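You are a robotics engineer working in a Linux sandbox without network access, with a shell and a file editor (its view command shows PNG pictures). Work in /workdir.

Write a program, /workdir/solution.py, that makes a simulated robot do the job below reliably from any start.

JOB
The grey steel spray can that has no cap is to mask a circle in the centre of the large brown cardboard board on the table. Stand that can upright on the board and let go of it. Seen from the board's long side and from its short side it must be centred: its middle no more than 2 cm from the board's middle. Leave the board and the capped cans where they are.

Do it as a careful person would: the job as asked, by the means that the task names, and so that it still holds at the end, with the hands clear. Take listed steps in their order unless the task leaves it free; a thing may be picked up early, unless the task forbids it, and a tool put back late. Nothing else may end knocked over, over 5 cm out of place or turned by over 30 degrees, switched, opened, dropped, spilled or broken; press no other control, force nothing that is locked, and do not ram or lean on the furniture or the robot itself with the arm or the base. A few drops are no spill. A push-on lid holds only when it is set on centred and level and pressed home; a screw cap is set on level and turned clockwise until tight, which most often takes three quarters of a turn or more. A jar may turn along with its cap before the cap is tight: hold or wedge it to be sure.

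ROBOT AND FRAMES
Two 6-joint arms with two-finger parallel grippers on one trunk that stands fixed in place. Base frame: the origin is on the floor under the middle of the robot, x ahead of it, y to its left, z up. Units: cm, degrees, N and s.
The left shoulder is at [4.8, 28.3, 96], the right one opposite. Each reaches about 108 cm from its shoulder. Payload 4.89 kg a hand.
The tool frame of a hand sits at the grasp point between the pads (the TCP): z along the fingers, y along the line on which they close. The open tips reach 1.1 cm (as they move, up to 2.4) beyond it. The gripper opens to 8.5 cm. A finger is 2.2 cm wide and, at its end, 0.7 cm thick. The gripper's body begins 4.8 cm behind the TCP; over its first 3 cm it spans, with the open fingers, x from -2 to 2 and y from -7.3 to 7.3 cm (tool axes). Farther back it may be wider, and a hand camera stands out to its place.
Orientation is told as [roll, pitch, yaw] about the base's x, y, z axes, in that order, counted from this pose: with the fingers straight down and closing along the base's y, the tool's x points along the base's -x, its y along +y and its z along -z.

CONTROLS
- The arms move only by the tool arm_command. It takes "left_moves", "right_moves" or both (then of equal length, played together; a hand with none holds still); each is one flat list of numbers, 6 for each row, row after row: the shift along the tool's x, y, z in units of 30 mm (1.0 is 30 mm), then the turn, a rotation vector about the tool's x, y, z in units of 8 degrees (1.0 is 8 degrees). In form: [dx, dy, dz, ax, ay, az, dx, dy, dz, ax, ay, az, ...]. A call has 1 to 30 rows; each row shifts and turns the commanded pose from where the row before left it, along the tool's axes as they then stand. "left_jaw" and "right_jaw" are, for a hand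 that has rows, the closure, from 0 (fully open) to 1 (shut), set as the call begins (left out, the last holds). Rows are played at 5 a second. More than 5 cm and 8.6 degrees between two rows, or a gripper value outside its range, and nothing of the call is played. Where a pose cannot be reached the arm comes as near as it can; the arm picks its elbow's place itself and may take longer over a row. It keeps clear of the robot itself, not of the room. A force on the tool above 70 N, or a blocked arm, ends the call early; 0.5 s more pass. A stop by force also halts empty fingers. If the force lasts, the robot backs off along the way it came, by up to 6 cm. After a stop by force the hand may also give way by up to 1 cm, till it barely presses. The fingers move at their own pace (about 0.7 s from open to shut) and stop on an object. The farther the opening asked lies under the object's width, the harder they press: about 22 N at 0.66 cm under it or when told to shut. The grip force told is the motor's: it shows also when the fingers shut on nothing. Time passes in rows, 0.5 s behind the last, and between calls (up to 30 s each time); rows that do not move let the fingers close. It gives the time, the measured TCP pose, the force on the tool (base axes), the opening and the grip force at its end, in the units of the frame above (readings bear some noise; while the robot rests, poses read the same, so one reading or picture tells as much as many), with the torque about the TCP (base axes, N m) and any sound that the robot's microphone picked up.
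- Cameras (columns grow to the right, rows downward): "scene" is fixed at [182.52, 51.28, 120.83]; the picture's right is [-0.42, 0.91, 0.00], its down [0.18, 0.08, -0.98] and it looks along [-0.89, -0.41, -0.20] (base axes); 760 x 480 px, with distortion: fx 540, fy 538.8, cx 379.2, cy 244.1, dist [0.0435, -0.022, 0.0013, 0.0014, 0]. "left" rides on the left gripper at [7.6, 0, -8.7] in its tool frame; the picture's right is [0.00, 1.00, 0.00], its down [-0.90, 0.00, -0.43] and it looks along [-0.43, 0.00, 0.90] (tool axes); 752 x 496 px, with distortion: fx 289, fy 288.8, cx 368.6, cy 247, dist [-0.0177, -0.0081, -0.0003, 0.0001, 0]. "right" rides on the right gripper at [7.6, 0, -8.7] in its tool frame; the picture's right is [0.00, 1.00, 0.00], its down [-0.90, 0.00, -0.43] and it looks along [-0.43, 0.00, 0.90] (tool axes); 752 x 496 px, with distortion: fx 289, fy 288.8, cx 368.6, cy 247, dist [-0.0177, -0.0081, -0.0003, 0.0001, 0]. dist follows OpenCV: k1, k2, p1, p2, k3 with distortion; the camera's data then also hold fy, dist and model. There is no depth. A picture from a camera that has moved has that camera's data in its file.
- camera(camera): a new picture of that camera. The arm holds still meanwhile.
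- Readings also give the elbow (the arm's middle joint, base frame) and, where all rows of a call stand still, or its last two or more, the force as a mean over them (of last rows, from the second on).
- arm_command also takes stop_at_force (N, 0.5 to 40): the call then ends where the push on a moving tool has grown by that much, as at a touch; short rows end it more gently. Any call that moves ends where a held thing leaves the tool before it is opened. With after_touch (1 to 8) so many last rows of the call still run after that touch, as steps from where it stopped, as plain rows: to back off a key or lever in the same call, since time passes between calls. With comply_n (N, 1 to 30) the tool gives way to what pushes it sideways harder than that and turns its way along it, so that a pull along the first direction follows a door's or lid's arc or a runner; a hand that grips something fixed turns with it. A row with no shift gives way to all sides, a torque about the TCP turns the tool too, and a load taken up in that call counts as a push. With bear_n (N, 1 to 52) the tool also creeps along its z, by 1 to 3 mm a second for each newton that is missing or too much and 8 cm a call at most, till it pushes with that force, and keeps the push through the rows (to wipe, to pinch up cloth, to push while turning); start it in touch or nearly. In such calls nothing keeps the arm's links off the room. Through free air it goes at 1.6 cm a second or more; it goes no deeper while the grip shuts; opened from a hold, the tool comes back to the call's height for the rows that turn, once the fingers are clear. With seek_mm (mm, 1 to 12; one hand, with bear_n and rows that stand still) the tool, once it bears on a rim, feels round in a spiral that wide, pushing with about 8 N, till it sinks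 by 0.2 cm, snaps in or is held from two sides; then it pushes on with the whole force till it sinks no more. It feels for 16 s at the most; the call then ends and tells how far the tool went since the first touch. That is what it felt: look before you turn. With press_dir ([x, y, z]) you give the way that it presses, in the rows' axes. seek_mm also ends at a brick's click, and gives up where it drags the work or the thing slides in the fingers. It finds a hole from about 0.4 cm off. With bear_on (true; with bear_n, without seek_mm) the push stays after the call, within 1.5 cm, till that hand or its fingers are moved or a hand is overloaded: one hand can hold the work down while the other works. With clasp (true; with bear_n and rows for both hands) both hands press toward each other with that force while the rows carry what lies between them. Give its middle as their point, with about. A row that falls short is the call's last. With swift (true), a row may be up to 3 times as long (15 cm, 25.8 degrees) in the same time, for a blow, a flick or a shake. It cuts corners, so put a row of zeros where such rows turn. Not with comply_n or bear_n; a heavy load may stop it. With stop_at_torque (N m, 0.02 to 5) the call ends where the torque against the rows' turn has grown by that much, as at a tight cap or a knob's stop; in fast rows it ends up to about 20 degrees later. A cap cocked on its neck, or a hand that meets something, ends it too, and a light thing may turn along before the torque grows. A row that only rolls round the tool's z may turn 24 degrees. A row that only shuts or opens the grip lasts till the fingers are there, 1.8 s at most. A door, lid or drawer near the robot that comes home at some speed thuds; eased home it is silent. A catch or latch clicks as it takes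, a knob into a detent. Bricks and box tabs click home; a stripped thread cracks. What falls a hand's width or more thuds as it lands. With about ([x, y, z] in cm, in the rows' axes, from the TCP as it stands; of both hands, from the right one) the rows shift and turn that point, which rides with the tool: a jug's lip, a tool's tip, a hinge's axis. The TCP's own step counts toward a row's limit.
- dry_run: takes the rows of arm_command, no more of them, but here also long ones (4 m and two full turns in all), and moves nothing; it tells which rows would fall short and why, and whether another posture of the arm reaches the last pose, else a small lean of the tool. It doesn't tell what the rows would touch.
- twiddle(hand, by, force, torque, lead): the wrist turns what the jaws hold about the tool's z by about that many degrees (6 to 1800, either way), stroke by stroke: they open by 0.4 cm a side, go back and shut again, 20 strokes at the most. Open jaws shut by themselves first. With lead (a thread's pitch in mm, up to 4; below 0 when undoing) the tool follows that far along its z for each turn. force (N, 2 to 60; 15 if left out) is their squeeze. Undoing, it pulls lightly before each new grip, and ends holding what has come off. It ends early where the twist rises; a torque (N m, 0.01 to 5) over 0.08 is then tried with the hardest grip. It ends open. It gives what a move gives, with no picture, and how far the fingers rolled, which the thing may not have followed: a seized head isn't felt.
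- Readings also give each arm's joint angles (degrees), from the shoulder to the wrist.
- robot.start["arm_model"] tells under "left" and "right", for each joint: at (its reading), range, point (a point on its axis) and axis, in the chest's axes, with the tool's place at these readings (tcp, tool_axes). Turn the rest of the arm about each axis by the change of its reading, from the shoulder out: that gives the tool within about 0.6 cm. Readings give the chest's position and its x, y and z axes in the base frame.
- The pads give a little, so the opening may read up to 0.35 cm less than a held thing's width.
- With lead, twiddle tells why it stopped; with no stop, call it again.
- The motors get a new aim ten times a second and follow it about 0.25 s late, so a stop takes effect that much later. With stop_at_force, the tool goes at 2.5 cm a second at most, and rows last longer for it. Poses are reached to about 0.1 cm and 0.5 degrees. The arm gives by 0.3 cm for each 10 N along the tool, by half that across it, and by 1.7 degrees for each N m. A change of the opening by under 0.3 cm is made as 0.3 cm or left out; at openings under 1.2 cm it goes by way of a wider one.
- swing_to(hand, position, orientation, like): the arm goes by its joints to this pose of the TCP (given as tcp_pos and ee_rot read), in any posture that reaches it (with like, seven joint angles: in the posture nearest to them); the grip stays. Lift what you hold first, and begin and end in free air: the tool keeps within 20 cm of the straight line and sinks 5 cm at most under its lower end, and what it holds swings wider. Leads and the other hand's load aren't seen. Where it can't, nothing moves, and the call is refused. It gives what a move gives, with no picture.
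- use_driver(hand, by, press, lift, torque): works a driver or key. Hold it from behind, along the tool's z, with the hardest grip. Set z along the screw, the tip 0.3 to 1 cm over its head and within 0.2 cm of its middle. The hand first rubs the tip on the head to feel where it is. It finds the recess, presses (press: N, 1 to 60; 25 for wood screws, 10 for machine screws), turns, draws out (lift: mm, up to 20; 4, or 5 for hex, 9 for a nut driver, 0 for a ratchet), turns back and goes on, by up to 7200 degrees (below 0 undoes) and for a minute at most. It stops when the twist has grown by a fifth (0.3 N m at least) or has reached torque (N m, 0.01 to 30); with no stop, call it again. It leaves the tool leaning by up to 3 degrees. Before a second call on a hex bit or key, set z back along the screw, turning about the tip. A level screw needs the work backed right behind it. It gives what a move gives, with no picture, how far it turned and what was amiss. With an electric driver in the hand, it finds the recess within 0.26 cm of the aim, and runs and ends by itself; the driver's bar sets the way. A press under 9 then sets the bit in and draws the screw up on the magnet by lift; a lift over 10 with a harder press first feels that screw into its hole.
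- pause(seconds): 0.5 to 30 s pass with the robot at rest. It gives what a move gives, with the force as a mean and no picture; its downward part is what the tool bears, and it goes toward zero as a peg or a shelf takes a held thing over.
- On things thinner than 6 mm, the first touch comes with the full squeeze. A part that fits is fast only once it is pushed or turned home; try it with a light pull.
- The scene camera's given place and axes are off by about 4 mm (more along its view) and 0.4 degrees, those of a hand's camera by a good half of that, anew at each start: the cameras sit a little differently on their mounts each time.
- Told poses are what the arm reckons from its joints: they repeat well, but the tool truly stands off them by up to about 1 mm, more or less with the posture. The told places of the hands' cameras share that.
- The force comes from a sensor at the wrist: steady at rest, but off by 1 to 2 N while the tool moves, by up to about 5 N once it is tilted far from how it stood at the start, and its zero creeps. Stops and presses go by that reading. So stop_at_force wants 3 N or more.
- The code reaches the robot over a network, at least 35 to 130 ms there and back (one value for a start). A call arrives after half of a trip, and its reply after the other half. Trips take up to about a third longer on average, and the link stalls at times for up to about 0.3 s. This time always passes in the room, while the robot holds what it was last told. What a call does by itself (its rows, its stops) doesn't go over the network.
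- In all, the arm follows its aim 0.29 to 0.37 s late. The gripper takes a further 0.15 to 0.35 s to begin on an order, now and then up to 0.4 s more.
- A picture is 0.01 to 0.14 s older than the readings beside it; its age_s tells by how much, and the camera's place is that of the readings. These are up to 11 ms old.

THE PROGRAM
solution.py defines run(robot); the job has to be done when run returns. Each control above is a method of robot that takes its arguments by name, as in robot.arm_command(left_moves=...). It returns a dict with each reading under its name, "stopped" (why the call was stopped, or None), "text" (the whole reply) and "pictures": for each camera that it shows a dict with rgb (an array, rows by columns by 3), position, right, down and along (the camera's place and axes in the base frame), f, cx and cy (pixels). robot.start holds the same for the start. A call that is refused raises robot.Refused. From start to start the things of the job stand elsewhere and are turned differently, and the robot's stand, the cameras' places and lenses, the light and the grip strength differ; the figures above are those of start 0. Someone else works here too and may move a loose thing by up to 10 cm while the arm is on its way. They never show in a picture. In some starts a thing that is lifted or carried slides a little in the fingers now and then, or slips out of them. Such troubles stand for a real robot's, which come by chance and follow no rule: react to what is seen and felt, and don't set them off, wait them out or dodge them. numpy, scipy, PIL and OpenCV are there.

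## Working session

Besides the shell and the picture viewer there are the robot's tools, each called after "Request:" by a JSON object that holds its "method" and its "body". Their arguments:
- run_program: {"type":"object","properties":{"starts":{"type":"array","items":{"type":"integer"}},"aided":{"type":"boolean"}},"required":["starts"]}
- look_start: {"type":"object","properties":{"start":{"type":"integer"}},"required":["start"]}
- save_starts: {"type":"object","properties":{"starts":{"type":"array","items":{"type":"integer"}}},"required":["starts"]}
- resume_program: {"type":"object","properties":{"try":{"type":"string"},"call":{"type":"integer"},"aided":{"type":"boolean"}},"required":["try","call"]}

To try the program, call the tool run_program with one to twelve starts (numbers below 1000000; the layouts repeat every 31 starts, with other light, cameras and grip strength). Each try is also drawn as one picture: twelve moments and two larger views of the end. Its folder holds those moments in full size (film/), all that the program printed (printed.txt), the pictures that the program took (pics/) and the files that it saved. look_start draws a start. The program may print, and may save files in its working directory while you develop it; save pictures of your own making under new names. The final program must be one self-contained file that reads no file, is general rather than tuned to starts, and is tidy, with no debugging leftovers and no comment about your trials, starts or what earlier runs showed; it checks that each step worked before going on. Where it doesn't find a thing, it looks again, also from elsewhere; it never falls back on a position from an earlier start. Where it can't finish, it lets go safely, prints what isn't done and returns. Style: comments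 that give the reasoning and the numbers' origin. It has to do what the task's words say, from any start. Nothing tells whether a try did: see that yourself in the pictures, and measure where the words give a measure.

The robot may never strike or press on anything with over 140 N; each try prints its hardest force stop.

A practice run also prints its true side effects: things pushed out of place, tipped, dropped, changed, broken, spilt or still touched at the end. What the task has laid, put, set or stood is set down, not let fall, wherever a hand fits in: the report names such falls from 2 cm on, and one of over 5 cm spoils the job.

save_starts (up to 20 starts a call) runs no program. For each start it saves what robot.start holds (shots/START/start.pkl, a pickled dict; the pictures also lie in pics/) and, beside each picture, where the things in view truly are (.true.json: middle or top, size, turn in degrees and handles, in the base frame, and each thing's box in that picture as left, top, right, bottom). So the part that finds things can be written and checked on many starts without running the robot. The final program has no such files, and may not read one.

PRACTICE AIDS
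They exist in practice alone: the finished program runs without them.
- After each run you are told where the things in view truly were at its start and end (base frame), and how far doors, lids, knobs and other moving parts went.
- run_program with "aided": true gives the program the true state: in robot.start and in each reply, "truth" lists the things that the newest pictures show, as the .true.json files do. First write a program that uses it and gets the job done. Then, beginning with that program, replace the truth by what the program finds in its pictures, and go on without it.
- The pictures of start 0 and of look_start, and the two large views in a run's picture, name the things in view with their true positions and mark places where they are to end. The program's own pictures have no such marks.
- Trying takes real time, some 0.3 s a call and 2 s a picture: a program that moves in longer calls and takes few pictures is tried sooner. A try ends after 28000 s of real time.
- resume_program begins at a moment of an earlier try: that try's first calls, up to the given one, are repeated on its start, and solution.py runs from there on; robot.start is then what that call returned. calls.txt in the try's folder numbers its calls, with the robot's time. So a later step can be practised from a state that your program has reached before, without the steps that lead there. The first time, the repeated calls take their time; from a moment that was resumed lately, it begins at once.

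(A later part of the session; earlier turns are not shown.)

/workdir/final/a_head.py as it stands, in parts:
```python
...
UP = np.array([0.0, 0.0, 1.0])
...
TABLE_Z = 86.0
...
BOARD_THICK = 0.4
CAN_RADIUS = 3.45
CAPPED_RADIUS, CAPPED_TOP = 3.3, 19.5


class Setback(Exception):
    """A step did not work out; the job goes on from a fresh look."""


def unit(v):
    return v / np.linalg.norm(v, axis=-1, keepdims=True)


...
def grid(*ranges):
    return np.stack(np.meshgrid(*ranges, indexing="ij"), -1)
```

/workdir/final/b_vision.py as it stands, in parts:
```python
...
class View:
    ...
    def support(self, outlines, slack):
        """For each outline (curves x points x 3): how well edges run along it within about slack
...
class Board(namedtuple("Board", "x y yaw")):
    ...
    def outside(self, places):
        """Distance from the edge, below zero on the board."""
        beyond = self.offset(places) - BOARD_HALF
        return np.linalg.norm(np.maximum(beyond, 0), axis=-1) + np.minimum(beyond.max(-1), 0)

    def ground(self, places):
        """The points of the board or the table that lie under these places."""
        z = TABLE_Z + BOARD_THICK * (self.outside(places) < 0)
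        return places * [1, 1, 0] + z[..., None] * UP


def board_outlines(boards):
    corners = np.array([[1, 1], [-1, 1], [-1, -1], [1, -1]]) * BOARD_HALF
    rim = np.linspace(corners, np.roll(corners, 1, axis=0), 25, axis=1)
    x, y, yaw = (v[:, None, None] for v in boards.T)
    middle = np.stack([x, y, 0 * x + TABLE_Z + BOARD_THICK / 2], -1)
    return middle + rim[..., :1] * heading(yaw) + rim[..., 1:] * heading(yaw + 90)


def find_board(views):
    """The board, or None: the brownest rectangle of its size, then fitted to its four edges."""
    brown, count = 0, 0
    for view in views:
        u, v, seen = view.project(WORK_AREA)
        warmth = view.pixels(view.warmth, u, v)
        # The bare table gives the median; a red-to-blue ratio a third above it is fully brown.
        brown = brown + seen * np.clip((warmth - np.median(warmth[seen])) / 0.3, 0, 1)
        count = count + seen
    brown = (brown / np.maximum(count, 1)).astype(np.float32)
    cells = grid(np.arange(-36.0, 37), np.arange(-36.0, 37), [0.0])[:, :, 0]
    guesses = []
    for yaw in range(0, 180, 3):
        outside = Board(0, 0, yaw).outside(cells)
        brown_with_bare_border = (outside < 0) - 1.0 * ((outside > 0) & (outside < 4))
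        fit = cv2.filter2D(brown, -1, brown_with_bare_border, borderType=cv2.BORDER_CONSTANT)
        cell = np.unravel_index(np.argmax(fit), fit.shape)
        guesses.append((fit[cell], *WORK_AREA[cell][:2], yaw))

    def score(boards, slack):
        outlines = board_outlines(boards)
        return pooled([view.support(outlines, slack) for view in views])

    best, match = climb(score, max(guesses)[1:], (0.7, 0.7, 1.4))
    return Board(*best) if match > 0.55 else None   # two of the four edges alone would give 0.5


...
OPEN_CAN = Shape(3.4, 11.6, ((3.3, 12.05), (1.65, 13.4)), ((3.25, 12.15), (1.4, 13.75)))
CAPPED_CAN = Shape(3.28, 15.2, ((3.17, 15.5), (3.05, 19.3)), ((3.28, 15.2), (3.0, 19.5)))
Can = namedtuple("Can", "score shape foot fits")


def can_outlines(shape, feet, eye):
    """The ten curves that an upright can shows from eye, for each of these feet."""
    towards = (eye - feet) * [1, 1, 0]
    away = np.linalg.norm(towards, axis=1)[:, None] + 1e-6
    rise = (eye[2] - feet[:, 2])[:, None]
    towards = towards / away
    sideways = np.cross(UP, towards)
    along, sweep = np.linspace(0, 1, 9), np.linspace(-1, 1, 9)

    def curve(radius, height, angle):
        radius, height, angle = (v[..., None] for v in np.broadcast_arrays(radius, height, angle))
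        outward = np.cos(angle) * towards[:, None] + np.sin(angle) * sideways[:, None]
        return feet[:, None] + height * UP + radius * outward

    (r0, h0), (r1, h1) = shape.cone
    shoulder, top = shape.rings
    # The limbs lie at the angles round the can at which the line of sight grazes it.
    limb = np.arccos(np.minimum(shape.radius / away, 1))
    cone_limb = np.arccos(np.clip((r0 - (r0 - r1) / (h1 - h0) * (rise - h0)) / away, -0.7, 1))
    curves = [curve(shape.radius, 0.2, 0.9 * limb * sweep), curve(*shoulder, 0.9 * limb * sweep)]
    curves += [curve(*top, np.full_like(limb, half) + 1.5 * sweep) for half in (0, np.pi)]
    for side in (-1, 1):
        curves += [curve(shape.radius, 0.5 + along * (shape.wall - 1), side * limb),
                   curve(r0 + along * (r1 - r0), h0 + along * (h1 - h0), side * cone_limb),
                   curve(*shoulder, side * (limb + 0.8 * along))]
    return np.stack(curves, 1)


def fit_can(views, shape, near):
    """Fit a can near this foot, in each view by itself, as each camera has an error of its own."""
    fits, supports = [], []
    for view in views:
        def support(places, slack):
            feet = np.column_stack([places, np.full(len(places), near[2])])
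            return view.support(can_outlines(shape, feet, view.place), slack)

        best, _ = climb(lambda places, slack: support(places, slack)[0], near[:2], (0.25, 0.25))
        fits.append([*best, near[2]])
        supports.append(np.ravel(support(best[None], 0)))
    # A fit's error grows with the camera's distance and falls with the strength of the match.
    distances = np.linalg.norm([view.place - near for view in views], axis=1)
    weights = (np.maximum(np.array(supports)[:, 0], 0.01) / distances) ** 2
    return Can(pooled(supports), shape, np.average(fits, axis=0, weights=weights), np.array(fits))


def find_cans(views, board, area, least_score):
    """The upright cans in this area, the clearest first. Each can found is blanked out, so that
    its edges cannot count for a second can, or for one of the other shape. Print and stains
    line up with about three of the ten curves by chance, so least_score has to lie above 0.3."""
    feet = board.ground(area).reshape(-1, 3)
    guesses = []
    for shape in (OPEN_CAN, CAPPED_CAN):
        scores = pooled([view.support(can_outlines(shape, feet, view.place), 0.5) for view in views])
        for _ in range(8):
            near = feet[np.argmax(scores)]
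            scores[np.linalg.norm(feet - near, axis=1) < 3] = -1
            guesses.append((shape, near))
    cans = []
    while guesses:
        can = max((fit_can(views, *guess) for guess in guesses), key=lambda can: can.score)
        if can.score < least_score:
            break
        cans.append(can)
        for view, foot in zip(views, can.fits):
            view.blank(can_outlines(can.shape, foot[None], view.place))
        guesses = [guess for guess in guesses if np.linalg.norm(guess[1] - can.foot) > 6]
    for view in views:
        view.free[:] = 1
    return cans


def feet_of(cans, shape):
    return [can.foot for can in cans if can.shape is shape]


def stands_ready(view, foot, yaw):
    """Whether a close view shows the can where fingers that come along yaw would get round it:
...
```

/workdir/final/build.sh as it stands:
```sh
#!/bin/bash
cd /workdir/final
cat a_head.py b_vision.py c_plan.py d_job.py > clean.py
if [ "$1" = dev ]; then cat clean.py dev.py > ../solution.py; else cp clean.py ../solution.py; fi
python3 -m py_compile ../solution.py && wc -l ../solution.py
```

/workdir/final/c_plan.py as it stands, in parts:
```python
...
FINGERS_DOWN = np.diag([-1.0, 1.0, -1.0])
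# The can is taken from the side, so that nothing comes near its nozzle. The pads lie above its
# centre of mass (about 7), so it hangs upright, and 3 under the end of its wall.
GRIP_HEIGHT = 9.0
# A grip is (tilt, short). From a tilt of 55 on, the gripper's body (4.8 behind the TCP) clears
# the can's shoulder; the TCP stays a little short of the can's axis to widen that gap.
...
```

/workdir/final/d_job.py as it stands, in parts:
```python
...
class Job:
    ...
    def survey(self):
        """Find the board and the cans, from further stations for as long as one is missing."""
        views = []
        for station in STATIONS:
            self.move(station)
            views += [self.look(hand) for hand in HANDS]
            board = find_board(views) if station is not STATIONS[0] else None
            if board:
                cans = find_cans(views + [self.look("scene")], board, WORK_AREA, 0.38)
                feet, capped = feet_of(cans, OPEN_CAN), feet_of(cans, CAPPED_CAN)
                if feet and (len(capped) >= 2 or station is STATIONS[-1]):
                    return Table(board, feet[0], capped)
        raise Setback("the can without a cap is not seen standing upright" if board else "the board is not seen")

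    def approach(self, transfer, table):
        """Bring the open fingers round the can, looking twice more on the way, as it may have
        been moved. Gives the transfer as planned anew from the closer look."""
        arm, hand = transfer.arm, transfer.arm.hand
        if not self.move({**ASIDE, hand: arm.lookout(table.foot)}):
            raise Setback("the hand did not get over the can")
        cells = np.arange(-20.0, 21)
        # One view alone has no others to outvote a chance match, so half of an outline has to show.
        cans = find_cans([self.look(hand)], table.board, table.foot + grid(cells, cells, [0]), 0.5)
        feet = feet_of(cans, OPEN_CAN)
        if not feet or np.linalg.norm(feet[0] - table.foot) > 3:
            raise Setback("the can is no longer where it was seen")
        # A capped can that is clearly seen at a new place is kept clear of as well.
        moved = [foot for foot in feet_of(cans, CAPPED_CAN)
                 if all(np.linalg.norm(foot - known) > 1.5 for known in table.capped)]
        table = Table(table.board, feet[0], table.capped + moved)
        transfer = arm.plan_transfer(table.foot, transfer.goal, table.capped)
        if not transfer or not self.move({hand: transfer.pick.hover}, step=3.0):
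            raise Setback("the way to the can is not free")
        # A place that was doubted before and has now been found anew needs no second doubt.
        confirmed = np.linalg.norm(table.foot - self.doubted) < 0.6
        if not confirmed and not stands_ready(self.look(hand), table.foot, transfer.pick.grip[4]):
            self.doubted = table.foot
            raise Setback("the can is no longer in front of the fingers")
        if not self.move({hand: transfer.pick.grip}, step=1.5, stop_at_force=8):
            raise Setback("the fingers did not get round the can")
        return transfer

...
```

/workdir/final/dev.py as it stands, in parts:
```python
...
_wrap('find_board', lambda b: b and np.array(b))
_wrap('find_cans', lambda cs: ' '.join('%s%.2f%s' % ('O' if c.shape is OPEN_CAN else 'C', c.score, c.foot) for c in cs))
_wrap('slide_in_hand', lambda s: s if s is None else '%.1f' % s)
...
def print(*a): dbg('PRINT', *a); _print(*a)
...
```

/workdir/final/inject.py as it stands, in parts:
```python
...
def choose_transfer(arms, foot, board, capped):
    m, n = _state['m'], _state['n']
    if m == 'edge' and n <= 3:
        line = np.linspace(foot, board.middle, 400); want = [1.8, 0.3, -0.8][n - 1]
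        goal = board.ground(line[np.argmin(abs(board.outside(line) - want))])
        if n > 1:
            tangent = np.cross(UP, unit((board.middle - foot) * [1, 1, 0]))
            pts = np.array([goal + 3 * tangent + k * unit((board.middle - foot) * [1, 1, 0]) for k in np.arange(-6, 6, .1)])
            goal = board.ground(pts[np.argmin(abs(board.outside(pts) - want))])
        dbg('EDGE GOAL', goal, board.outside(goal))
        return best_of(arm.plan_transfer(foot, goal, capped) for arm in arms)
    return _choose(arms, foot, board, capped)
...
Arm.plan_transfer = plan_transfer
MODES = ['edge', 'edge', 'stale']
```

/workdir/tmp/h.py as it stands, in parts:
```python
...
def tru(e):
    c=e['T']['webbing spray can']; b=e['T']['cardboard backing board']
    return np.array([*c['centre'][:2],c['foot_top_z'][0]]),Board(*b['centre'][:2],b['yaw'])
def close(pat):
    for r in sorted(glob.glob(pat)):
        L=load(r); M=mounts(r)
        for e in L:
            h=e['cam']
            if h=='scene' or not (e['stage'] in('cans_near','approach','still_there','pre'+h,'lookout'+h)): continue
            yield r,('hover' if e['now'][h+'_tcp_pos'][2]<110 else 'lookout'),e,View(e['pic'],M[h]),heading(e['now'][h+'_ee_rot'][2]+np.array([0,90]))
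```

```bash
cd /workdir && grep -v 'pic .*t survey' runs/010_start40/dbg.txt | grep -v "cmd.*'l'.*'r'" | grep -v '^find_board' | sed -n '18,110p' | cut -c1-200; for s in 34 37 41 45; do echo == $s; grep -A1 'pic .* approach' runs/010_start$s/dbg.txt | grep -v '^--' | cut -c1-90 | paste - - - - | awk '{print}' | cut -c1-330; done
```

```text
  cmd t=29.7  ('l', [70.47, -32.18, 98.53], [-0.2, -54.8, -41.1], 'F', [-1.2, -1.4, -3.4], 6.84, 42.1)  
  pic left carry TRUE [70.7, -32.4, 96.4] 1 [94.2, 8.4, 86.2] [[88.5, -45.0], [102.0, -48.5]]
slide_in_hand -0.0 0.2s
  cmd t=31.5  ('l', [72.87, -27.74, 98.47], [-0.2, -55.1, -38.1], 'F', [-1.3, -1.7, -3.6], 6.84, 42.0)  
  pic left carry TRUE [73.1, -27.9, 96.4] 0 [94.2, 8.4, 86.2] [[88.5, -45.0], [102.0, -48.5]]
slide_in_hand -0.0 0.2s
  cmd t=33.2  ('l', [75.37, -23.38, 98.52], [-0.2, -55.1, -35.0], 'F', [-1.6, -1.4, -3.7], 6.84, 41.8)  
  pic left carry TRUE [75.6, -23.6, 96.4] 0 [94.2, 8.4, 86.2] [[88.5, -45.0], [102.0, -48.5]]
slide_in_hand -0.0 0.2s
  cmd t=34.9  ('l', [77.81, -19.1, 98.67], [0.3, -55.1, -32.5], 'F', [-2.1, -1.6, 1.3], 6.81, 41.4)  
  pic left carry TRUE [78.3, -19.4, 92.9] 0 [94.2, 8.4, 86.2] [[88.5, -45.0], [102.0, -48.5]]
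slide_in_hand 4.0 0.2s
  cmd t=36.5 {'stop_at_force': 4} ('l', [77.8, -19.06, 98.66], [0.1, -55.3, -32.3], 'F', [-0.8, -2.3, 0.4], 6.81, 42.1) stopped in row 4 (left hand): the force on the tool changed by as much as was as
  cmd t=39.1 {'left_jaw': 0} ('l', [77.8, -19.06, 98.67], [-0.1, -54.8, -32.1], 'F', [-1.3, -1.8, -0.7], 8.52, 0.1)  
  cmd t=40.5  ('l', [75.68, -17.7, 104.99], [-0.1, -54.8, -32.1], 'F', [-0.9, -1.7, -1.2], 8.52, 0.0)  
  cmd t=42.2  ('l', [65.81, -11.59, 115.93], [0.4, -25.2, -32.5], 'F', [-0.4, -1.5, -0.9], 8.52, 0.0)  
PRINT Looking again: the can slid in the fingers.
  pic scene survey TRUE [78.3, -19.4, 92.9] 0 [94.2, 8.4, 86.2] [[88.5, -45.0], [102.0, -48.5]]
find_cans C0.57[ 88.28 -44.81  86.  ] O0.57[ 78.55 -19.56  86.  ] C0.49[101.44 -48.23  86.  ] 3.1s
EDGE GOAL [82.3  -6.67 86.  ] 0.3431925305504464
  pic left approach TRUE [78.3, -19.4, 92.9] 0 [94.2, 8.4, 86.2] [[88.5, -45.0], [102.0, -48.5]]
find_cans O0.76[ 78.59 -19.59  86.  ] 0.3s
  cmd t=58.4  ('l', [72.89, -16.24, 105.01], [0.0, -55.0, -32.3], 'F', [-1.6, -1.6, -1.2], 8.52, 0.1)  
  pic left approach TRUE [78.3, -19.4, 92.9] 0 [94.2, 8.4, 86.2] [[88.5, -45.0], [102.0, -48.5]]
stands_ready True 0.1s
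  cmd t=63.8 {'stop_at_force': 8} ('l', [78.06, -19.17, 95.01], [0.0, -55.0, -32.3], 'F', [-1.5, -1.4, -0.9], 8.52, 0.1)  
  cmd t=66.0 {'left_jaw': 0.4} ('l', [78.06, -19.16, 95.03], [-0.1, -55.0, -32.2], 'F', [-1.1, -1.4, -0.1], 6.81, 42.3)  
  pic left carry TRUE [78.3, -19.3, 92.9] 0 [94.2, 8.4, 86.2] [[88.5, -45.0], [102.0, -48.5]]
  cmd t=67.3  ('l', [77.96, -19.11, 98.43], [0.1, -55.4, -31.9], 'F', [-1.0, -1.7, -3.7], 6.81, 41.6)  
  pic left carry TRUE [78.3, -19.3, 96.3] 0 [94.2, 8.4, 86.2] [[88.5, -45.0], [102.0, -48.5]]
slide_in_hand -0.0 0.2s
  cmd t=69.0  ('l', [79.4, -14.56, 98.51], [-0.1, -54.9, -29.3], 'F', [-0.7, -1.6, -3.2], 6.81, 42.2)  
  pic left carry TRUE [79.7, -14.7, 96.4] 0 [94.2, 8.4, 86.2] [[88.5, -45.0], [102.0, -48.5]]
slide_in_hand -0.0 0.4s
  cmd t=70.7  ('l', [80.28, -11.14, 98.57], [-0.1, -55.1, -27.1], 'F', [-1.1, -2.2, -3.2], 6.81, 41.9)  
  pic left carry TRUE [80.6, -11.3, 96.4] 0 [94.2, 8.4, 86.2] [[88.5, -45.0], [102.0, -48.5]]
slide_in_hand -0.0 0.3s
  cmd t=72.1  ('l', [80.88, -9.24, 98.5], [0.0, -55.0, -26.0], 'F', [-1.1, -1.8, -3.6], 6.81, 42.0)  
  pic left carry TRUE [81.2, -9.4, 96.4] 0 [94.2, 8.4, 86.2] [[88.5, -45.0], [102.0, -48.5]]
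slide_in_hand -0.0 0.3s
  cmd t=73.5  ('l', [81.38, -7.2, 98.44], [-0.1, -55.0, -24.4], 'F', [-1.1, -2.0, -3.5], 6.81, 41.8)  
  pic left carry TRUE [81.7, -7.3, 95.9] 1 [94.2, 8.4, 86.2] [[88.5, -45.0], [102.0, -48.5]]
slide_in_hand 0.5 0.4s
  cmd t=74.8  ('l', [81.72, -6.44, 98.52], [-0.1, -55.0, -23.9], 'F', [-1.0, -1.8, -3.4], 6.81, 41.2)  
  pic left carry TRUE [82.0, -6.6, 95.9] 1 [94.2, 8.4, 86.2] [[88.5, -45.0], [102.0, -48.5]]
slide_in_hand 0.5 0.3s
  cmd t=80.0 {'stop_at_force': 4} ('l', [81.8, -6.48, 95.93], [0.0, -54.9, -23.9], 'F', [-1.0, -1.5, -2.8], 6.81, 42.4) stopped in row 21 (left hand): the force on the tool changed by as much as was a
  cmd t=82.2 {'left_jaw': 0} ('l', [81.7, -6.47, 95.92], [-0.1, -55.0, -23.9], 'F', [-1.0, -2.1, -0.8], 8.52, 0.3)  
  cmd t=83.9  ('l', [78.46, -4.98, 105.0], [-0.1, -54.9, -23.9], 'F', [-0.8, -1.9, -1.1], 8.52, 0.1)  
  cmd t=86.3  ('l', [68.97, -0.83, 115.94], [0.1, -24.9, -24.1], 'F', [-0.5, -0.6, 0.0], 8.52, 0.1)  
  pic scene survey TRUE [81.3, -7.3, 93.2] 5 [94.2, 8.4, 86.2] [[88.5, -45.0], [102.0, -48.5]]
find_cans C0.57[ 88.13 -44.85  86.  ] O0.55[81.67 -7.58 86.  ] C0.50[101.45 -48.18  86.  ] 3.1s
EDGE GOAL [80.96 -3.59 86.4 ] -0.7737460412903587
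  pic left approach TRUE [81.3, -7.3, 93.2] 5 [94.2, 8.4, 86.2] [[88.5, -45.0], [102.0, -48.5]]
find_cans  0.2s
PRINT Looking again: the can is no longer where it was seen.
  pic scene survey TRUE [81.3, -7.3, 93.2] 5 [94.2, 8.4, 86.2] [[88.5, -45.0], [102.0, -48.5]]
find_cans C0.56[ 88.14 -44.79  86.  ] O0.55[81.7 -7.6 86. ] C0.49[101.44 -48.22  86.  ] 2.7s
choose_transfer ('8.3', 'left', array([94.  ,  8.41, 86.4 ]), array([ 81.06,  -7.31,  95.  ,  55.  , -24.72])) 0.3s
  pic left approach TRUE [81.3, -7.3, 93.2] 5 [94.2, 8.4, 86.2] [[88.5, -45.0], [102.0, -48.5]]
find_cans O0.53[82.25 -7.96 86.  ] 0.3s
  cmd t=116.2  ('l', [76.19, -5.14, 105.04], [0.0, -55.0, -24.8], 'F', [-1.7, -1.7, -1.1], 8.52, 0.1)  
  pic left approach TRUE [81.3, -7.3, 93.2] 5 [94.2, 8.4, 86.2] [[88.5, -45.0], [102.0, -48.5]]
stands_ready True 0.1s
  cmd t=121.8 {'stop_at_force': 8} ('l', [81.45, -7.58, 95.41], [0.0, -54.9, -24.8], 'F', [-1.7, -1.3, -0.3], 8.52, 0.0) stopped in row 8 (left hand): the force on the tool changed by as much as was a
  cmd t=123.7  ('l', [77.91, -5.98, 105.0], [0.0, -55.0, -24.8], 'F', [-0.9, -1.7, -1.1], 8.52, 0.0)  
  cmd t=125.5  ('l', [68.75, -1.68, 115.96], [0.1, -25.0, -24.8], 'F', [0.1, -0.8, -0.8], 8.52, 0.1)  
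PRINT Looking again: the fingers did not get round the can.
  pic scene survey TRUE [81.4, -7.3, 93.2] 5 [94.2, 8.4, 86.2] [[88.5, -45.0], [102.0, -48.5]]
find_cans C0.56[ 88.21 -44.79  86.  ] O0.55[81.78 -7.67 86.  ] C0.49[101.62 -48.14  86.  ] 2.9s
choose_transfer ('8.3', 'left', array([94.12,  8.42, 86.4 ]), array([ 81.14,  -7.37,  95.  ,  55.  , -24.74])) 0.3s
  pic left approach TRUE [81.4, -7.3, 93.2] 5 [94.2, 8.4, 86.2] [[88.5, -45.0], [102.0, -48.5]]
find_cans  0.2s
PRINT Looking again: the can is no longer where it was seen.
  pic scene survey TRUE [81.4, -7.3, 93.2] 5 [94.2, 8.4, 86.2] [[88.5, -45.0], [102.0, -48.5]]
find_cans C0.57[ 88.14 -44.8   86.  ] O0.54[81.75 -7.56 86.  ] C0.50[101.44 -48.24  86.  ] 3.1s
choose_transfer ('8.3', 'left', array([94.11,  8.41, 86.4 ]), array([ 81.11,  -7.27,  95.  ,  55.  , -24.68])) 0.3s
  pic left approach TRUE [81.4, -7.3, 93.2] 5 [94.2, 8.4, 86.2] [[88.5, -45.0], [102.0, -48.5]]
find_cans  0.2s
PRINT Looking again: the can is no longer where it was seen.
  pic scene survey TRUE [81.4, -7.3, 93.2] 5 [94.2, 8.4, 86.2] [[88.5, -45.0], [102.0, -48.5]]
find_cans C0.56[ 88.15 -44.78  86.  ] O0.55[81.84 -7.64 86.  ] C0.51[101.54 -48.16  86.  ] 2.8s
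choose_transfer ('8.3', 'left', array([94.12,  8.53, 86.4 ]), array([ 81.2 ,  -7.34,  95.  ,  55.  , -24.7 ])) 0.3s
  pic left approach TRUE [81.4, -7.3, 93.2] 5 [94.2, 8.4, 86.2] [[88.5, -45.0], [102.0, -48.5]]
find_cans  0.2s
PRINT Looking again: the can is no longer where it was seen.
  pic scene survey TRUE [81.4, -7.3, 93.2] 5 [94.2, 8.4, 86.2] [[88.5, -45.0], [102.0, -48.5]]
find_cans C0.57[ 88.24 -44.76  86.  ] O0.55[81.78 -7.64 86.  ] C0.51[101.47 -48.2   86.  ] 2.9s
choose_transfer ('8.3', 'left', array([94.21,  8.58, 86.4 ]), array([ 81.14,  -7.35,  95.  ,  55.  , -24.73])) 0.3s
  pic left approach TRUE [81.4, -7.3, 93.2] 5 [94.2, 8.4, 86.2] [[88.5, -45.0], [102.0, -48.5]]
find_cans  0.2s
PRINT Looking again: the can is no longer where it was seen.
  pic scene survey TRUE [81.4, -7.3, 93.2] 5 [94.2, 8.4, 86.2] [[88.5, -45.0], [102.0, -48.5]]
== 34
  pic left approach TRUE [79.3, -25.7, 92.9] 0 [102.9, 24.2, 86.2] [[98.5, -35.0]]	find_cans O0.72[ 79.35 -25.89  86.  ] C0.61[ 98.79 -35.23  86.  ] 0.3s	  pic left approach TRUE [79.3, -25.7, 92.9] 0 [102.9, 24.2, 86.2] [[98.5, -35.0], [112.0,	stands_ready True 0.1s
  pic left approach TRUE [79.2, -25.9, 92.9] 0 [102.9, 24.2, 86.2] [[98.5, -35.0], [112.0,	find_cans O0.73[ 79.36 -26.06  86.  ] C0.56[ 98.53 -35.21  86.  ] 0.3s	  pic left approach TRUE [79.2, -25.9, 92.9] 0 [102.9, 24.2, 86.2] [[98.5, -35.0], [112.0,	stands_ready True 0.1s
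  pic left approach TRUE [91.2, 6.3, 93.1] 4 [102.9, 24.2, 86.2] [[98.5, -35.0], [112.0, -	find_cans O0.57[91.5   5.71 86.  ] 0.3s	  pic left approach TRUE [91.2, 6.3, 93.1] 4 [102.9, 24.2, 86.2] [[98.5, -35.0], [112.0, -	stands_ready True 0.1s
  pic left approach TRUE [90.3, 10.4, 93.3] 0 [102.9, 24.2, 86.2] [[98.5, -35.0], [112.0, 	find_cans O0.73[90.48 10.36 86.4 ] 0.3s	  pic left approach TRUE [90.3, 10.4, 93.3] 0 [102.9, 24.2, 86.2] [[98.5, -35.0], [112.0, 	stands_ready True 0.1s
== 37
  pic right approach TRUE [107.2, -22.9, 92.9] 0 [92.4, 13.4, 86.2] [[93.5, -45.0], [107.0	find_cans O0.82[107.15 -22.96  86.  ] 0.3s	  pic right approach TRUE [107.2, -22.9, 92.9] 0 [92.4, 13.4, 86.2] [[93.5, -45.0], [107.0	stands_ready True 0.1s
  pic right approach TRUE [104.9, -17.4, 93.1] 4 [92.4, 13.4, 86.2] [[93.5, -45.0], [107.0	find_cans O0.67[105.66 -17.62  86.  ] 0.3s	  pic right approach TRUE [104.9, -17.4, 93.1] 4 [92.4, 13.4, 86.2] [[93.5, -45.0], [107.0	stands_ready True 0.1s
  pic right approach TRUE [99.8, -15.8, 93.2] 5 [92.4, 13.4, 86.2] [[93.5, -45.0], [107.0,	find_cans O0.59[100.2  -15.98  86.  ] 0.3s	  pic right approach TRUE [99.8, -15.8, 93.2] 5 [92.4, 13.4, 86.2] [[93.5, -45.0], [107.0,	stands_ready True 0.1s
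  pic right approach TRUE [94.5, -9.5, 93.3] 0 [92.4, 13.4, 86.2] [[93.5, -45.0], [107.0, 	find_cans O0.74[94.58 -9.52 86.4 ] 0.3s	  pic right approach TRUE [94.5, -9.5, 93.3] 0 [92.4, 13.4, 86.2] [[93.5, -45.0], [107.0, 	stands_ready True 0.1s
== 41
  pic right approach TRUE [103.3, -21.5, 92.9] 0 [77.4, 14.1, 86.2] [[88.5, -40.0], [102.0	find_cans O0.79[103.19 -21.57  86.  ] C0.67[ 88.36 -40.07  86.  ] C0.52[101.06 -42.87  86.	  pic right approach TRUE [103.3, -21.5, 92.9] 0 [77.4, 14.1, 86.2] [[88.5, -40.0], [102.0	stands_ready True 0.1s
  pic left approach TRUE [93.9, -8.5, 93.1] 4 [77.4, 14.1, 86.2] [[88.5, -40.0], [102.0, -	find_cans O0.78[94.71 -8.87 86.  ] 0.3s	  pic left approach TRUE [93.9, -8.5, 93.1] 4 [77.4, 14.1, 86.2] [[88.5, -40.0], [102.0, -	stands_ready True 0.1s
  pic left approach TRUE [90.0, -9.2, 93.3] 0 [77.4, 14.1, 86.2] [[88.5, -40.0], [102.0, -	find_cans O0.84[90.02 -9.51 86.4 ] 0.3s	  pic left approach TRUE [90.0, -9.2, 93.3] 0 [77.4, 14.1, 86.2] [[88.5, -40.0], [102.0, -	stands_ready True 0.1s
  pic left approach TRUE [88.9, -13.6, 93.3] 0 [77.4, 14.1, 86.2] [[88.5, -40.0], [102.0, 	find_cans O0.81[ 89.02 -13.76  86.4 ] 0.3s	  pic left approach TRUE [88.9, -13.6, 93.3] 0 [77.4, 14.1, 86.2] [[88.5, -40.0], [102.0, 	stands_ready True 0.1s
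== 45
  pic left approach TRUE [70.0, -3.3, 92.9] 0 [90.0, 35.6, 86.2] [[88.5, -35.0]]	find_cans O0.79[70.01 -3.46 86.  ] 0.3s	  pic left approach TRUE [70.0, -3.3, 92.9] 0 [90.0, 35.6, 86.2] [[88.5, -35.0]]	stands_ready True 0.1s
  pic left approach TRUE [72.4, 1.0, 92.9] 0 [90.0, 35.6, 86.2] [[88.5, -35.0]]	find_cans O0.79[72.39  0.88 86.  ] 0.3s	  pic left approach TRUE [72.4, 1.0, 92.9] 0 [90.0, 35.6, 86.2] [[88.5, -35.0]]	stands_ready True 0.1s
  pic left approach TRUE [77.1, 15.3, 92.9] 0 [90.0, 35.6, 86.2] [[88.5, -35.0]]	find_cans O0.73[77.09 15.28 86.  ] 0.3s	  pic left approach TRUE [77.1, 15.3, 92.9] 0 [90.0, 35.6, 86.2] [[88.5, -35.0]]	stands_ready True 0.1s
  pic left approach TRUE [77.3, 20.9, 93.3] 0 [90.0, 35.6, 86.2] [[88.5, -35.0]]	find_cans O0.76[77.24 20.88 86.4 ] 0.3s	  pic left approach TRUE [77.3, 20.9, 93.3] 0 [90.0, 35.6, 86.2] [[88.5, -35.0]]	stands_ready True 0.1s
```

```bash
cd /workdir/final && python3 - <<'EOF'
def sub(f,a,b):
    s=open(f).read(); assert s.count(a)==1,(f,a,s.count(a)); open(f,'w').write(s.replace(a,b))
sub('b_vision.py','''        return places * [1, 1, 0] + z[..., None] * UP
''','''        return places * [1, 1, 0] + z[..., None] * UP

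    def stances(self, place):
        """The ways (foot, lean in radians) in which a can may stand about here: flat, or astride
        the edge. Then it leans outward by the board's thickness over one to two of its radii."""
        stances = [(self.ground(place), np.zeros(3))]
        if -1 < self.outside(place) < CAN_RADIUS + 1.5:
            outward = unit(self.outside(place + 0.1 * np.eye(3)) - self.outside(place))
            lean = BOARD_THICK / (1.4 * CAN_RADIUS)
            stances.append((np.array([*place[:2], TABLE_Z + lean * CAN_RADIUS]), lean * outward))
        return stances
''')
sub('b_vision.py','''Can = namedtuple("Can", "score shape foot fits")''','''Can = namedtuple("Can", "score shape foot lean fits")''')
sub('b_vision.py','''def can_outlines(shape, feet, eye):
    """The ten curves that an upright can shows from eye, for each of these feet."""''','''def can_outlines(shape, feet, eye, lean=np.zeros(3)):
    """The ten curves that a can shows from eye, for each of these feet. A lean turns it about
    the point where it is gripped, so that the foot still tells where the fingers have to go."""''')
sub('b_vision.py','''        outward = np.cos(angle) * towards[:, None] + np.sin(angle) * sideways[:, None]
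        return feet[:, None] + height * UP + radius * outward
''','''        out = radius * (np.cos(angle) * towards[:, None] + np.sin(angle) * sideways[:, None])
        return feet[:, None] + out + (height - out @ lean[:, None]) * UP + (height - GRIP_HEIGHT) * lean
''')
sub('b_vision.py','def fit_can(views, shape, near):','def fit_can(views, shape, near, lean):')
sub('b_vision.py','view.support(can_outlines(shape, feet, view.place), slack)','view.support(can_outlines(shape, feet, view.place, lean), slack)')
sub('b_vision.py','weights=weights), np.array(fits))','weights=weights), lean, np.array(fits))')
sub('b_vision.py','guesses.append((shape, near))','guesses += [(shape, *stance) for stance in board.stances(near)]')
sub('b_vision.py','can_outlines(can.shape, foot[None], view.place))','can_outlines(can.shape, foot[None], view.place, can.lean))')
sub('b_vision.py','The upright cans in this area','The standing cans in this area')
sub('c_plan.py','''# The can is taken from the side, so that nothing comes near its nozzle. The pads lie above its
# centre of mass (about 7), so it hangs upright, and 3 under the end of its wall.
GRIP_HEIGHT = 9.0
''','')
sub('a_head.py','''CAPPED_RADIUS, CAPPED_TOP = 3.3, 19.5
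''','''CAPPED_RADIUS, CAPPED_TOP = 3.3, 19.5

# The can is taken from the side, so that nothing comes near its nozzle. The pads lie above its
# centre of mass (about 7), so that it hangs upright, and 3 under the end of its wall.
GRIP_HEIGHT = 9.0
''')
sub('dev.py',"'O' if c.shape is OPEN_CAN else 'C', c.score, c.foot)","'O' if c.shape is OPEN_CAN else 'C', c.score, str(c.foot) + '/' * bool(c.lean.any()))")
EOF
./build.sh dev; cd ..; cat > tmp/p5.py <<'EOF'
from h import *
rng=np.random.default_rng(1); n=0; R=[]
for r,st,e,v,F in close('runs/010*'):
    if st!='lookout': continue
    foot,B=tru(e); c=e['T']['webbing spray can']; d=B.outside(foot)
    if abs(d)>6: continue
    out=unit(B.outside(foot+.1*np.eye(3))-d); g=foot+out*2.1*np.radians(c['tilt'])
    B=Board(B.x+rng.normal()*.25,B.y+rng.normal()*.25,B.yaw)
    cells=np.arange(-20.,21); cs=[x for x in find_cans([v],B,foot+rng.uniform(-.5,.5,3)+grid(cells,cells,[0]),.35) if x.shape is OPEN_CAN]
    print(r[9:],'d %.1f'%d,'tilt',c['tilt'],'out',F@out,*[('%.2f'%x.score,F@(x.foot-g),bool(x.lean.any())) for x in cs[:1]],stands_ready.__name__[:0])
EOF
python3 tmp/p5.py
```

```text
780 ../solution.py
start34 d 2.5 tilt 4 out [-0.13 -0.99] ('0.70', array([ 0.22, -0.07]), True) 
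start34 d -1.0 tilt 0 out [-0.18 -0.98] ('0.72', array([0.26, 0.  ]), False) 
start37 d 2.3 tilt 4 out [ 0.76 -0.65] ('0.81', array([0.06, 0.01]), True) 
start37 d 1.6 tilt 5 out [-0.66 -0.75] ('0.71', array([ 0.2 , -0.03]), True) 
start37 d -0.7 tilt 0 out [-0.72 -0.7 ] ('0.74', array([ 0.14, -0.05]), False) 
start40 d 1.5 tilt 5 out [-0.43 -0.9 ] ('0.62', array([0.44, 0.  ]), True) 
start40 d 1.5 tilt 5 out [-0.43 -0.9 ] ('0.64', array([0.46, 0.01]), True) 
start40 d 1.4 tilt 5 out [-0.42 -0.91] ('0.63', array([ 0.25, -0.01]), True) 
start40 d 1.4 tilt 5 out [-0.43 -0.9 ] ('0.64', array([ 0.29, -0.04]), True) 
start40 d 1.4 tilt 5 out [-0.43 -0.9 ] ('0.63', array([ 0.35, -0.03]), True) 
start40 d 1.4 tilt 5 out [-0.43 -0.9 ] ('0.63', array([0.36, 0.06]), True) 
start40 d 1.4 tilt 5 out [-0.43 -0.9 ] ('0.63', array([ 0.43, -0.  ]), True) 
start41 d 2.3 tilt 4 out [0.98 0.18] ('0.83', array([ 0.13, -0.15]), True) 
start41 d -1.3 tilt 0 out [0.98 0.2 ] ('0.84', array([ 0.19, -0.16]), False) 
start41 d -0.6 tilt 0 out [ 0.25 -0.97] ('0.81', array([ 0.17, -0.1 ]), False) 
start45 d 5.0 tilt 0 out [-0.16 -0.99] ('0.73', array([0.02, 0.01]), False) 
start45 d -0.3 tilt 0 out [-0.24 -0.97] ('0.76', array([-0.05, -0.04]), False) 
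start47 d -1.5 tilt 0 out [ 0.92 -0.39] ('0.81', array([ 0.  , -0.09]), False) 
start47 d -1.5 tilt 0 out [ 0.92 -0.39] ('0.79', array([ 0.01, -0.06]), False) 
```

```bash
cd /workdir/final && python3 - <<'EOF'
def sub(f,a,b):
    s=open(f).read(); assert s.count(a)==1,(f,a,s.count(a)); open(f,'w').write(s.replace(a,b))
sub('b_vision.py','def find_cans(views, board, area, least_score):','def find_cans(views, board, area):')
sub('b_vision.py',''' Print and stains
    line up with about three of the ten curves by chance, so least_score has to lie above 0.3."""''','"""')
sub('b_vision.py','''        if can.score < least_score:
''','''        if can.score < 0.4:   # print and stains may line up with three of the ten curves by chance
''')
sub('b_vision.py','''def feet_of(cans, shape):
    return [can.foot for can in cans if can.shape is shape]
''','''def feet_of(cans, shape, least_score=0.0):
    return [can.foot for can in cans if can.shape is shape and can.score > least_score]
''')
sub('d_job.py','WORK_AREA, 0.38)','WORK_AREA)')
sub('d_job.py','''        # One view alone has no others to outvote a chance match, so half of an outline has to show.
''','')
sub('d_job.py','[0]), 0.5)','[0]))')
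sub('d_job.py','''        # A capped can that is clearly seen at a new place is kept clear of as well.
        moved = [foot for foot in feet_of(cans, CAPPED_CAN)''','''        # A capped can of which more than half shows at a new place is kept clear of as well.
        moved = [foot for foot in feet_of(cans, CAPPED_CAN, 0.5)''')
sub('inject.py',"MODES = ['edge', 'edge', 'stale']","MODES = ['edge']")
sub('inject.py',"[1.8, 0.3, -0.8]","[0.5, 2.8, 0.1]")
EOF
./build.sh dev && cat inject.py >> ../solution.py
```

```text
778 ../solution.py
```

Request:
{"method": "run_program", "body": {"starts": [40,49,51,55,58,61], "aided": true}}

```text
start 40: the program ran to its end; ended at 171 s after 113 calls; force stops 0; side effects: none; picture: runs/011_start40/film.png
truly, at the start (base frame, cm): webbing spray can middle [68.3, -36.7, 92.9], turned -139.0 degrees; cardboard backing board middle [94.2, 8.4, 86.2], turned 130.0 degrees; spray nozzle middle [68.3, -36.7, 100.8], slid to -0.0 (shut 0.0, open 0.3); spray can cap middle [88.5, -45.0, 103.4], turned -80.0 degrees
truly, at the end (base frame, cm): webbing spray can middle [93.9, 8.7, 93.3], turned -116.0 degrees; cardboard backing board middle [94.2, 8.4, 86.2], turned 130.0 degrees
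truly, parts that move: spray nozzle slides from 0 (shut) to 3 (open) mm: -0 at the start, -0 to -0 on the way, -0 at the end
MODE edge
Looking again: the can slid in the fingers.
Done: the can stands 0.3 cm along and 0.3 cm across from the board's middle.

start 49: the program ran to its end; ended at 213 s after 129 calls; force stops 0; side effects: none; picture: runs/011_start49/film.png
truly, at the start (base frame, cm): webbing spray can middle [89.1, -19.4, 92.9], turned 11.0 degrees; cardboard backing board middle [84.6, 18.5, 86.2], turned -83.0 degrees; spray nozzle middle [89.1, -19.4, 100.8], slid to -0.0 (shut 0.0, open 0.3)
truly, at the end (base frame, cm): webbing spray can middle [83.8, 18.7, 93.3], turned 35.0 degrees; cardboard backing board middle [84.6, 18.5, 86.2], turned -83.0 degrees
truly, parts that move: spray nozzle slides from 0 (shut) to 3 (open) mm: -0 at the start, -0 to -0 on the way, -0 at the end
MODE edge
Looking again: the fingers did not close on the can.
Done: the can stands 0.2 cm along and 0.4 cm across from the board's middle.

start 51: the program ran to its end; ended at 273 s after 167 calls; force stops 0; side effects: none; picture: runs/011_start51/film.png
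truly, at the start (base frame, cm): webbing spray can middle [71.2, -32.2, 92.9], turned -39.0 degrees; cardboard backing board middle [105.7, 30.2, 86.2], turned 97.0 degrees; spray nozzle middle [71.2, -32.2, 100.8], slid to -0.0 (shut 0.0, open 0.3); spray can cap middle [93.5, -40.0, 103.4], turned -80.0 degrees; black spray can middle [93.5, -40.0, 94.3], turned -80.0 degrees
truly, at the end (base frame, cm): webbing spray can middle [105.6, 30.8, 93.3], turned 2.0 degrees; cardboard backing board middle [105.7, 30.2, 86.2], turned 97.0 degrees
truly, parts that move: spray nozzle slides from 0 (shut) to 3 (open) mm: -0 at the start, -0 to -0 on the way, -0 at the end
MODE edge
Looking again: the can is no longer in front of the fingers.
Looking again: the fingers did not close on the can.
Looking again: the fingers did not close on the can.
Looking again: the fingers did not close on the can.
Looking again: the fingers did not close on the can.
Looking again: the fingers did not close on the can.
Done: the can stands 0.7 cm along and 0.1 cm across from the board's middle.

start 55: the program ran to its end; ended at 183 s after 113 calls; force stops 0; side effects: none; picture: runs/011_start55/film.png
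truly, at the start (base frame, cm): webbing spray can middle [84.7, -13.0, 92.9], turned -122.0 degrees; cardboard backing board middle [87.1, 25.3, 86.2], turned 104.0 degrees
truly, at the end (base frame, cm): webbing spray can middle [86.6, 25.2, 93.3], turned -101.0 degrees; cardboard backing board middle [87.1, 25.3, 86.2], turned 104.0 degrees
truly, parts that move: spray nozzle slides from 0 (shut) to 3 (open) mm: -0 at the start, -0 to -0 on the way, -0 at the end
MODE edge
Done: the can stands 0.2 cm along and 0.5 cm across from the board's middle.

start 58: the program ran to its end; ended at 208 s after 126 calls; force stops 0; side effects: none; picture: runs/011_start58/film.png
truly, at the start (base frame, cm): webbing spray can middle [89.1, -25.8, 92.9], turned -153.0 degrees; cardboard backing board middle [91.4, 20.8, 86.2], turned -30.0 degrees; spray nozzle middle [89.1, -25.8, 100.8], slid to -0.0 (shut 0.0, open 0.3); spray can cap middle [88.5, -40.0, 103.4], turned -80.0 degrees
truly, at the end (base frame, cm): webbing spray can middle [91.1, 21.1, 93.3], turned -106.0 degrees; cardboard backing board middle [91.4, 20.8, 86.2], turned -30.0 degrees
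truly, parts that move: spray nozzle slides from 0 (shut) to 3 (open) mm: -0 at the start, -0 to -0 on the way, -0 at the end
MODE edge
Looking again: the can is no longer in front of the fingers.
Done: the can stands 0.3 cm along and 0.4 cm across from the board's middle.

start 61: the program ran to its end; ended at 188 s after 113 calls; force stops 0; side effects: none; picture: runs/011_start61/film.png
truly, at the start (base frame, cm): webbing spray can middle [65.9, -27.6, 92.9], turned 157.0 degrees; cardboard backing board middle [78.1, 1.0, 86.2], turned -170.0 degrees; spray nozzle middle [65.9, -27.6, 100.8], slid to -0.0 (shut 0.0, open 0.3)
truly, at the end (base frame, cm): webbing spray can middle [77.4, 1.4, 93.3], turned 177.0 degrees; cardboard backing board middle [78.1, 1.0, 86.2], turned -171.0 degrees; spray nozzle middle [77.4, 1.4, 101.2], slid to -0.0 (shut 0.0, open 0.3)
truly, parts that move: spray nozzle slides from 0 (shut) to 3 (open) mm: -0 at the start, -0 to -0 on the way, -0 at the end
MODE edge
Done: the can stands 0.4 cm along and 0.4 cm across from the board's middle.
```

```bash
cd /workdir && for s in 49 51 58; do echo == $s; grep -h "jaw': 0.4\|pic .* approach\|PRINT\|stands_r\|^find_cans O[^C]*$" runs/011_start$s/dbg.txt | cut -c1-150 | sed 's/\[\[.*//' ; done
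```

```text
== 49
PRINT MODE edge
  pic left approach TRUE [89.1, -19.4, 92.9] 0 [84.6, 18.5, 86.2] 
  pic left approach TRUE [89.1, -19.4, 92.9] 0 [84.6, 18.5, 86.2] 
stands_ready True 0.1s
  cmd t=25.4 {'left_jaw': 0.4} ('l', [88.79, -19.42, 94.91], [-0.1, -55.2, -29.0], 'F', [1.1, -1.1, 0.8], 6.88, 37.7)  
  pic left approach TRUE [87.4, -7.8, 93.2] 6 [84.6, 18.5, 86.2] 
find_cans O0.77[87.68 -8.16 86.29]/ 0.4s
  pic left approach TRUE [87.4, -7.8, 93.2] 6 [84.6, 18.5, 86.2] 
stands_ready True 0.1s
  cmd t=71.6 {'left_jaw': 0.4} ('l', [87.05, -7.9, 95.27], [-0.3, -54.8, -23.3], 'F', [1.2, -1.2, 0.7], 7.09, 37.9)  
  pic left approach TRUE [84.2, -9.6, 93.1] 4 [84.6, 18.5, 86.2] 
find_cans O0.81[84.44 -9.97 86.29]/ 0.3s
  pic left approach TRUE [84.2, -9.6, 93.1] 4 [84.6, 18.5, 86.2] 
stands_ready True 0.1s
  cmd t=113.5 {'left_jaw': 0.4} ('l', [83.76, -9.65, 95.34], [-0.3, -55.4, -25.2], 'F', [2.0, -1.1, 1.9], 6.98, 37.6)  
  pic left approach TRUE [81.4, -8.0, 93.3] 7 [84.6, 18.5, 86.2] 
find_cans O0.72[81.71 -8.44 86.29]/ 0.3s
  pic left approach TRUE [81.4, -8.0, 93.3] 7 [84.6, 18.5, 86.2] 
stands_ready True 0.1s
  cmd t=153.0 {'left_jaw': 0.4} ('l', [81.08, -8.06, 95.27], [0.0, -55.2, -25.3], 'F', [1.2, -1.2, 0.5], 7.13, 38.1)  
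PRINT Looking again: the fingers did not close on the can.
  pic left approach TRUE [81.4, -8.0, 93.3] 7 [84.6, 18.5, 86.2] 
find_cans O0.72[81.72 -8.57 86.29]/ 0.3s
  pic left approach TRUE [81.4, -8.0, 93.3] 7 [84.6, 18.5, 86.2] 
stands_ready True 0.1s
  cmd t=182.2 {'left_jaw': 0.4} ('l', [81.08, -8.18, 95.3], [0.5, -54.9, -25.7], 'F', [1.5, -0.9, 0.8], 7.09, 37.8)  
PRINT Done: the can stands 0.2 cm along and 0.4 cm across from the board's middle.
== 51
PRINT MODE edge
  pic left approach TRUE [71.2, -32.2, 92.9] 0 [105.7, 30.2, 86.2] 
  pic left approach TRUE [71.2, -32.2, 92.9] 0 [105.7, 30.2, 86.2] 
stands_ready True 0.1s
  cmd t=24.9 {'left_jaw': 0.4} ('l', [70.77, -31.99, 94.87], [-0.2, -55.0, -40.9], 'F', [0.5, -0.4, -1.9], 6.88, 40.0)  
  pic left approach TRUE [89.6, 1.8, 93.2] 6 [105.7, 30.2, 86.2] 
find_cans O0.78[89.65  1.55 86.29]/ 0.3s
  pic left approach TRUE [89.6, 1.8, 93.2] 6 [105.7, 30.2, 86.2] 
stands_ready False 0.1s
PRINT Looking again: the can is no longer in front of the fingers.
  pic left approach TRUE [89.6, 1.8, 93.2] 6 [105.7, 30.2, 86.2] 
find_cans O0.77[89.58  1.54 86.29]/ 0.3s
  cmd t=97.1 {'left_jaw': 0.4} ('l', [88.89, 1.73, 95.23], [-0.5, -54.6, -17.0], 'F', [-0.6, 0.7, -0.5], 7.16, 40.0)  
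PRINT Looking again: the fingers did not close on the can.
  pic left approach TRUE [89.6, 1.7, 93.2] 5 [105.7, 30.2, 86.2] 
find_cans O0.76[89.61  1.4  86.29]/ 0.3s
  cmd t=127.0 {'left_jaw': 0.4} ('l', [88.93, 1.63, 95.2], [0.4, -55.1, -18.0], 'F', [-0.4, 0.1, -1.0], 7.12, 39.6)  
PRINT Looking again: the fingers did not close on the can.
  pic left approach TRUE [89.6, 1.6, 93.2] 5 [105.7, 30.2, 86.2] 
find_cans O0.74[89.59  1.39 86.29]/ 0.2s
  cmd t=154.8 {'left_jaw': 0.4} ('l', [88.91, 1.58, 95.33], [0.0, -54.9, -17.3], 'F', [-0.9, 0.0, -0.7], 7.12, 39.9)  
PRINT Looking again: the fingers did not close on the can.
  pic left approach TRUE [89.6, 1.5, 93.2] 5 [105.7, 30.2, 86.2] 
find_cans O0.76[89.57  1.27 86.29]/ 0.3s
  cmd t=182.3 {'left_jaw': 0.4} ('l', [88.88, 1.54, 95.35], [0.3, -54.9, -18.3], 'F', [-0.6, -0.4, -1.3], 7.12, 39.9)  
PRINT Looking again: the fingers did not close on the can.
  pic left approach TRUE [89.6, 1.5, 93.2] 5 [105.7, 30.2, 86.2] 
find_cans O0.76[89.51  1.21 86.29]/ 0.2s
  cmd t=209.5 {'left_jaw': 0.4} ('l', [88.91, 1.44, 95.27], [0.0, -54.9, -17.7], 'F', [0.0, 0.1, -0.7], 7.12, 39.3)  
PRINT Looking again: the fingers did not close on the can.
  pic left approach TRUE [89.6, 1.4, 93.2] 5 [105.7, 30.2, 86.2] 
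find_cans O0.76[89.51  1.17 86.29]/ 0.2s
  cmd t=238.6 {'left_jaw': 0.4} ('l', [88.78, 1.48, 95.36], [0.0, -55.1, -17.6], 'F', [-0.1, 0.0, -1.5], 7.09, 39.8)  
PRINT Done: the can stands 0.7 cm along and 0.1 cm across from the board's middle.
== 58
PRINT MODE edge
  pic right approach TRUE [89.1, -25.8, 92.9] 0 [91.4, 20.8, 86.2] 
  pic right approach TRUE [89.1, -25.8, 92.9] 0 [91.4, 20.8, 86.2] 
stands_ready True 0.1s
  cmd t=24.7 {'right_jaw': 0.4} ('r', [88.54, -25.71, 95.06], [-0.1, -54.9, -13.0], 'F', [-2.8, 2.1, 2.6], 6.88, 31.2)  
  pic left approach TRUE [89.6, -1.1, 93.2] 6 [91.4, 20.8, 86.2] 
find_cans O0.72[89.68 -1.36 86.29]/ 0.4s
  pic left approach TRUE [89.6, -1.1, 93.2] 6 [91.4, 20.8, 86.2] 
stands_ready True 0.1s
  cmd t=78.1 {'left_jaw': 0.4} ('l', [89.03, -1.11, 95.3], [0.1, -55.0, -19.2], 'F', [1.1, -0.2, -1.6], 6.96, 31.0)  
  pic left approach TRUE [86.6, -1.4, 93.1] 4 [91.4, 20.8, 86.2] 
find_cans O0.70[86.59 -1.54 86.29]/ 0.3s
  pic left approach TRUE [86.6, -1.4, 93.1] 4 [91.4, 20.8, 86.2] 
stands_ready True 0.1s
  cmd t=117.9 {'left_jaw': 0.4} ('l', [85.94, -1.26, 95.2], [0.6, -55.1, -20.4], 'F', [0.5, -1.2, -1.0], 7.0, 30.3)  
  pic left approach TRUE [84.3, 2.7, 93.3] 7 [91.4, 20.8, 86.2] 
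find_cans O0.65[84.23  2.48 86.29]/ 0.3s
  pic left approach TRUE [84.3, 2.7, 93.3] 7 [91.4, 20.8, 86.2] 
stands_ready False 0.1s
PRINT Looking again: the can is no longer in front of the fingers.
  pic left approach TRUE [84.3, 2.7, 93.3] 7 [91.4, 20.8, 86.2] 
find_cans O0.66[84.26  2.5  86.29]/ 0.3s
  cmd t=178.7 {'left_jaw': 0.4} ('l', [83.59, 2.68, 95.19], [0.3, -55.0, -18.3], 'F', [0.5, -0.5, -2.1], 6.96, 30.6)  
PRINT Done: the can stands 0.3 cm along and 0.4 cm across from the board's middle.
```

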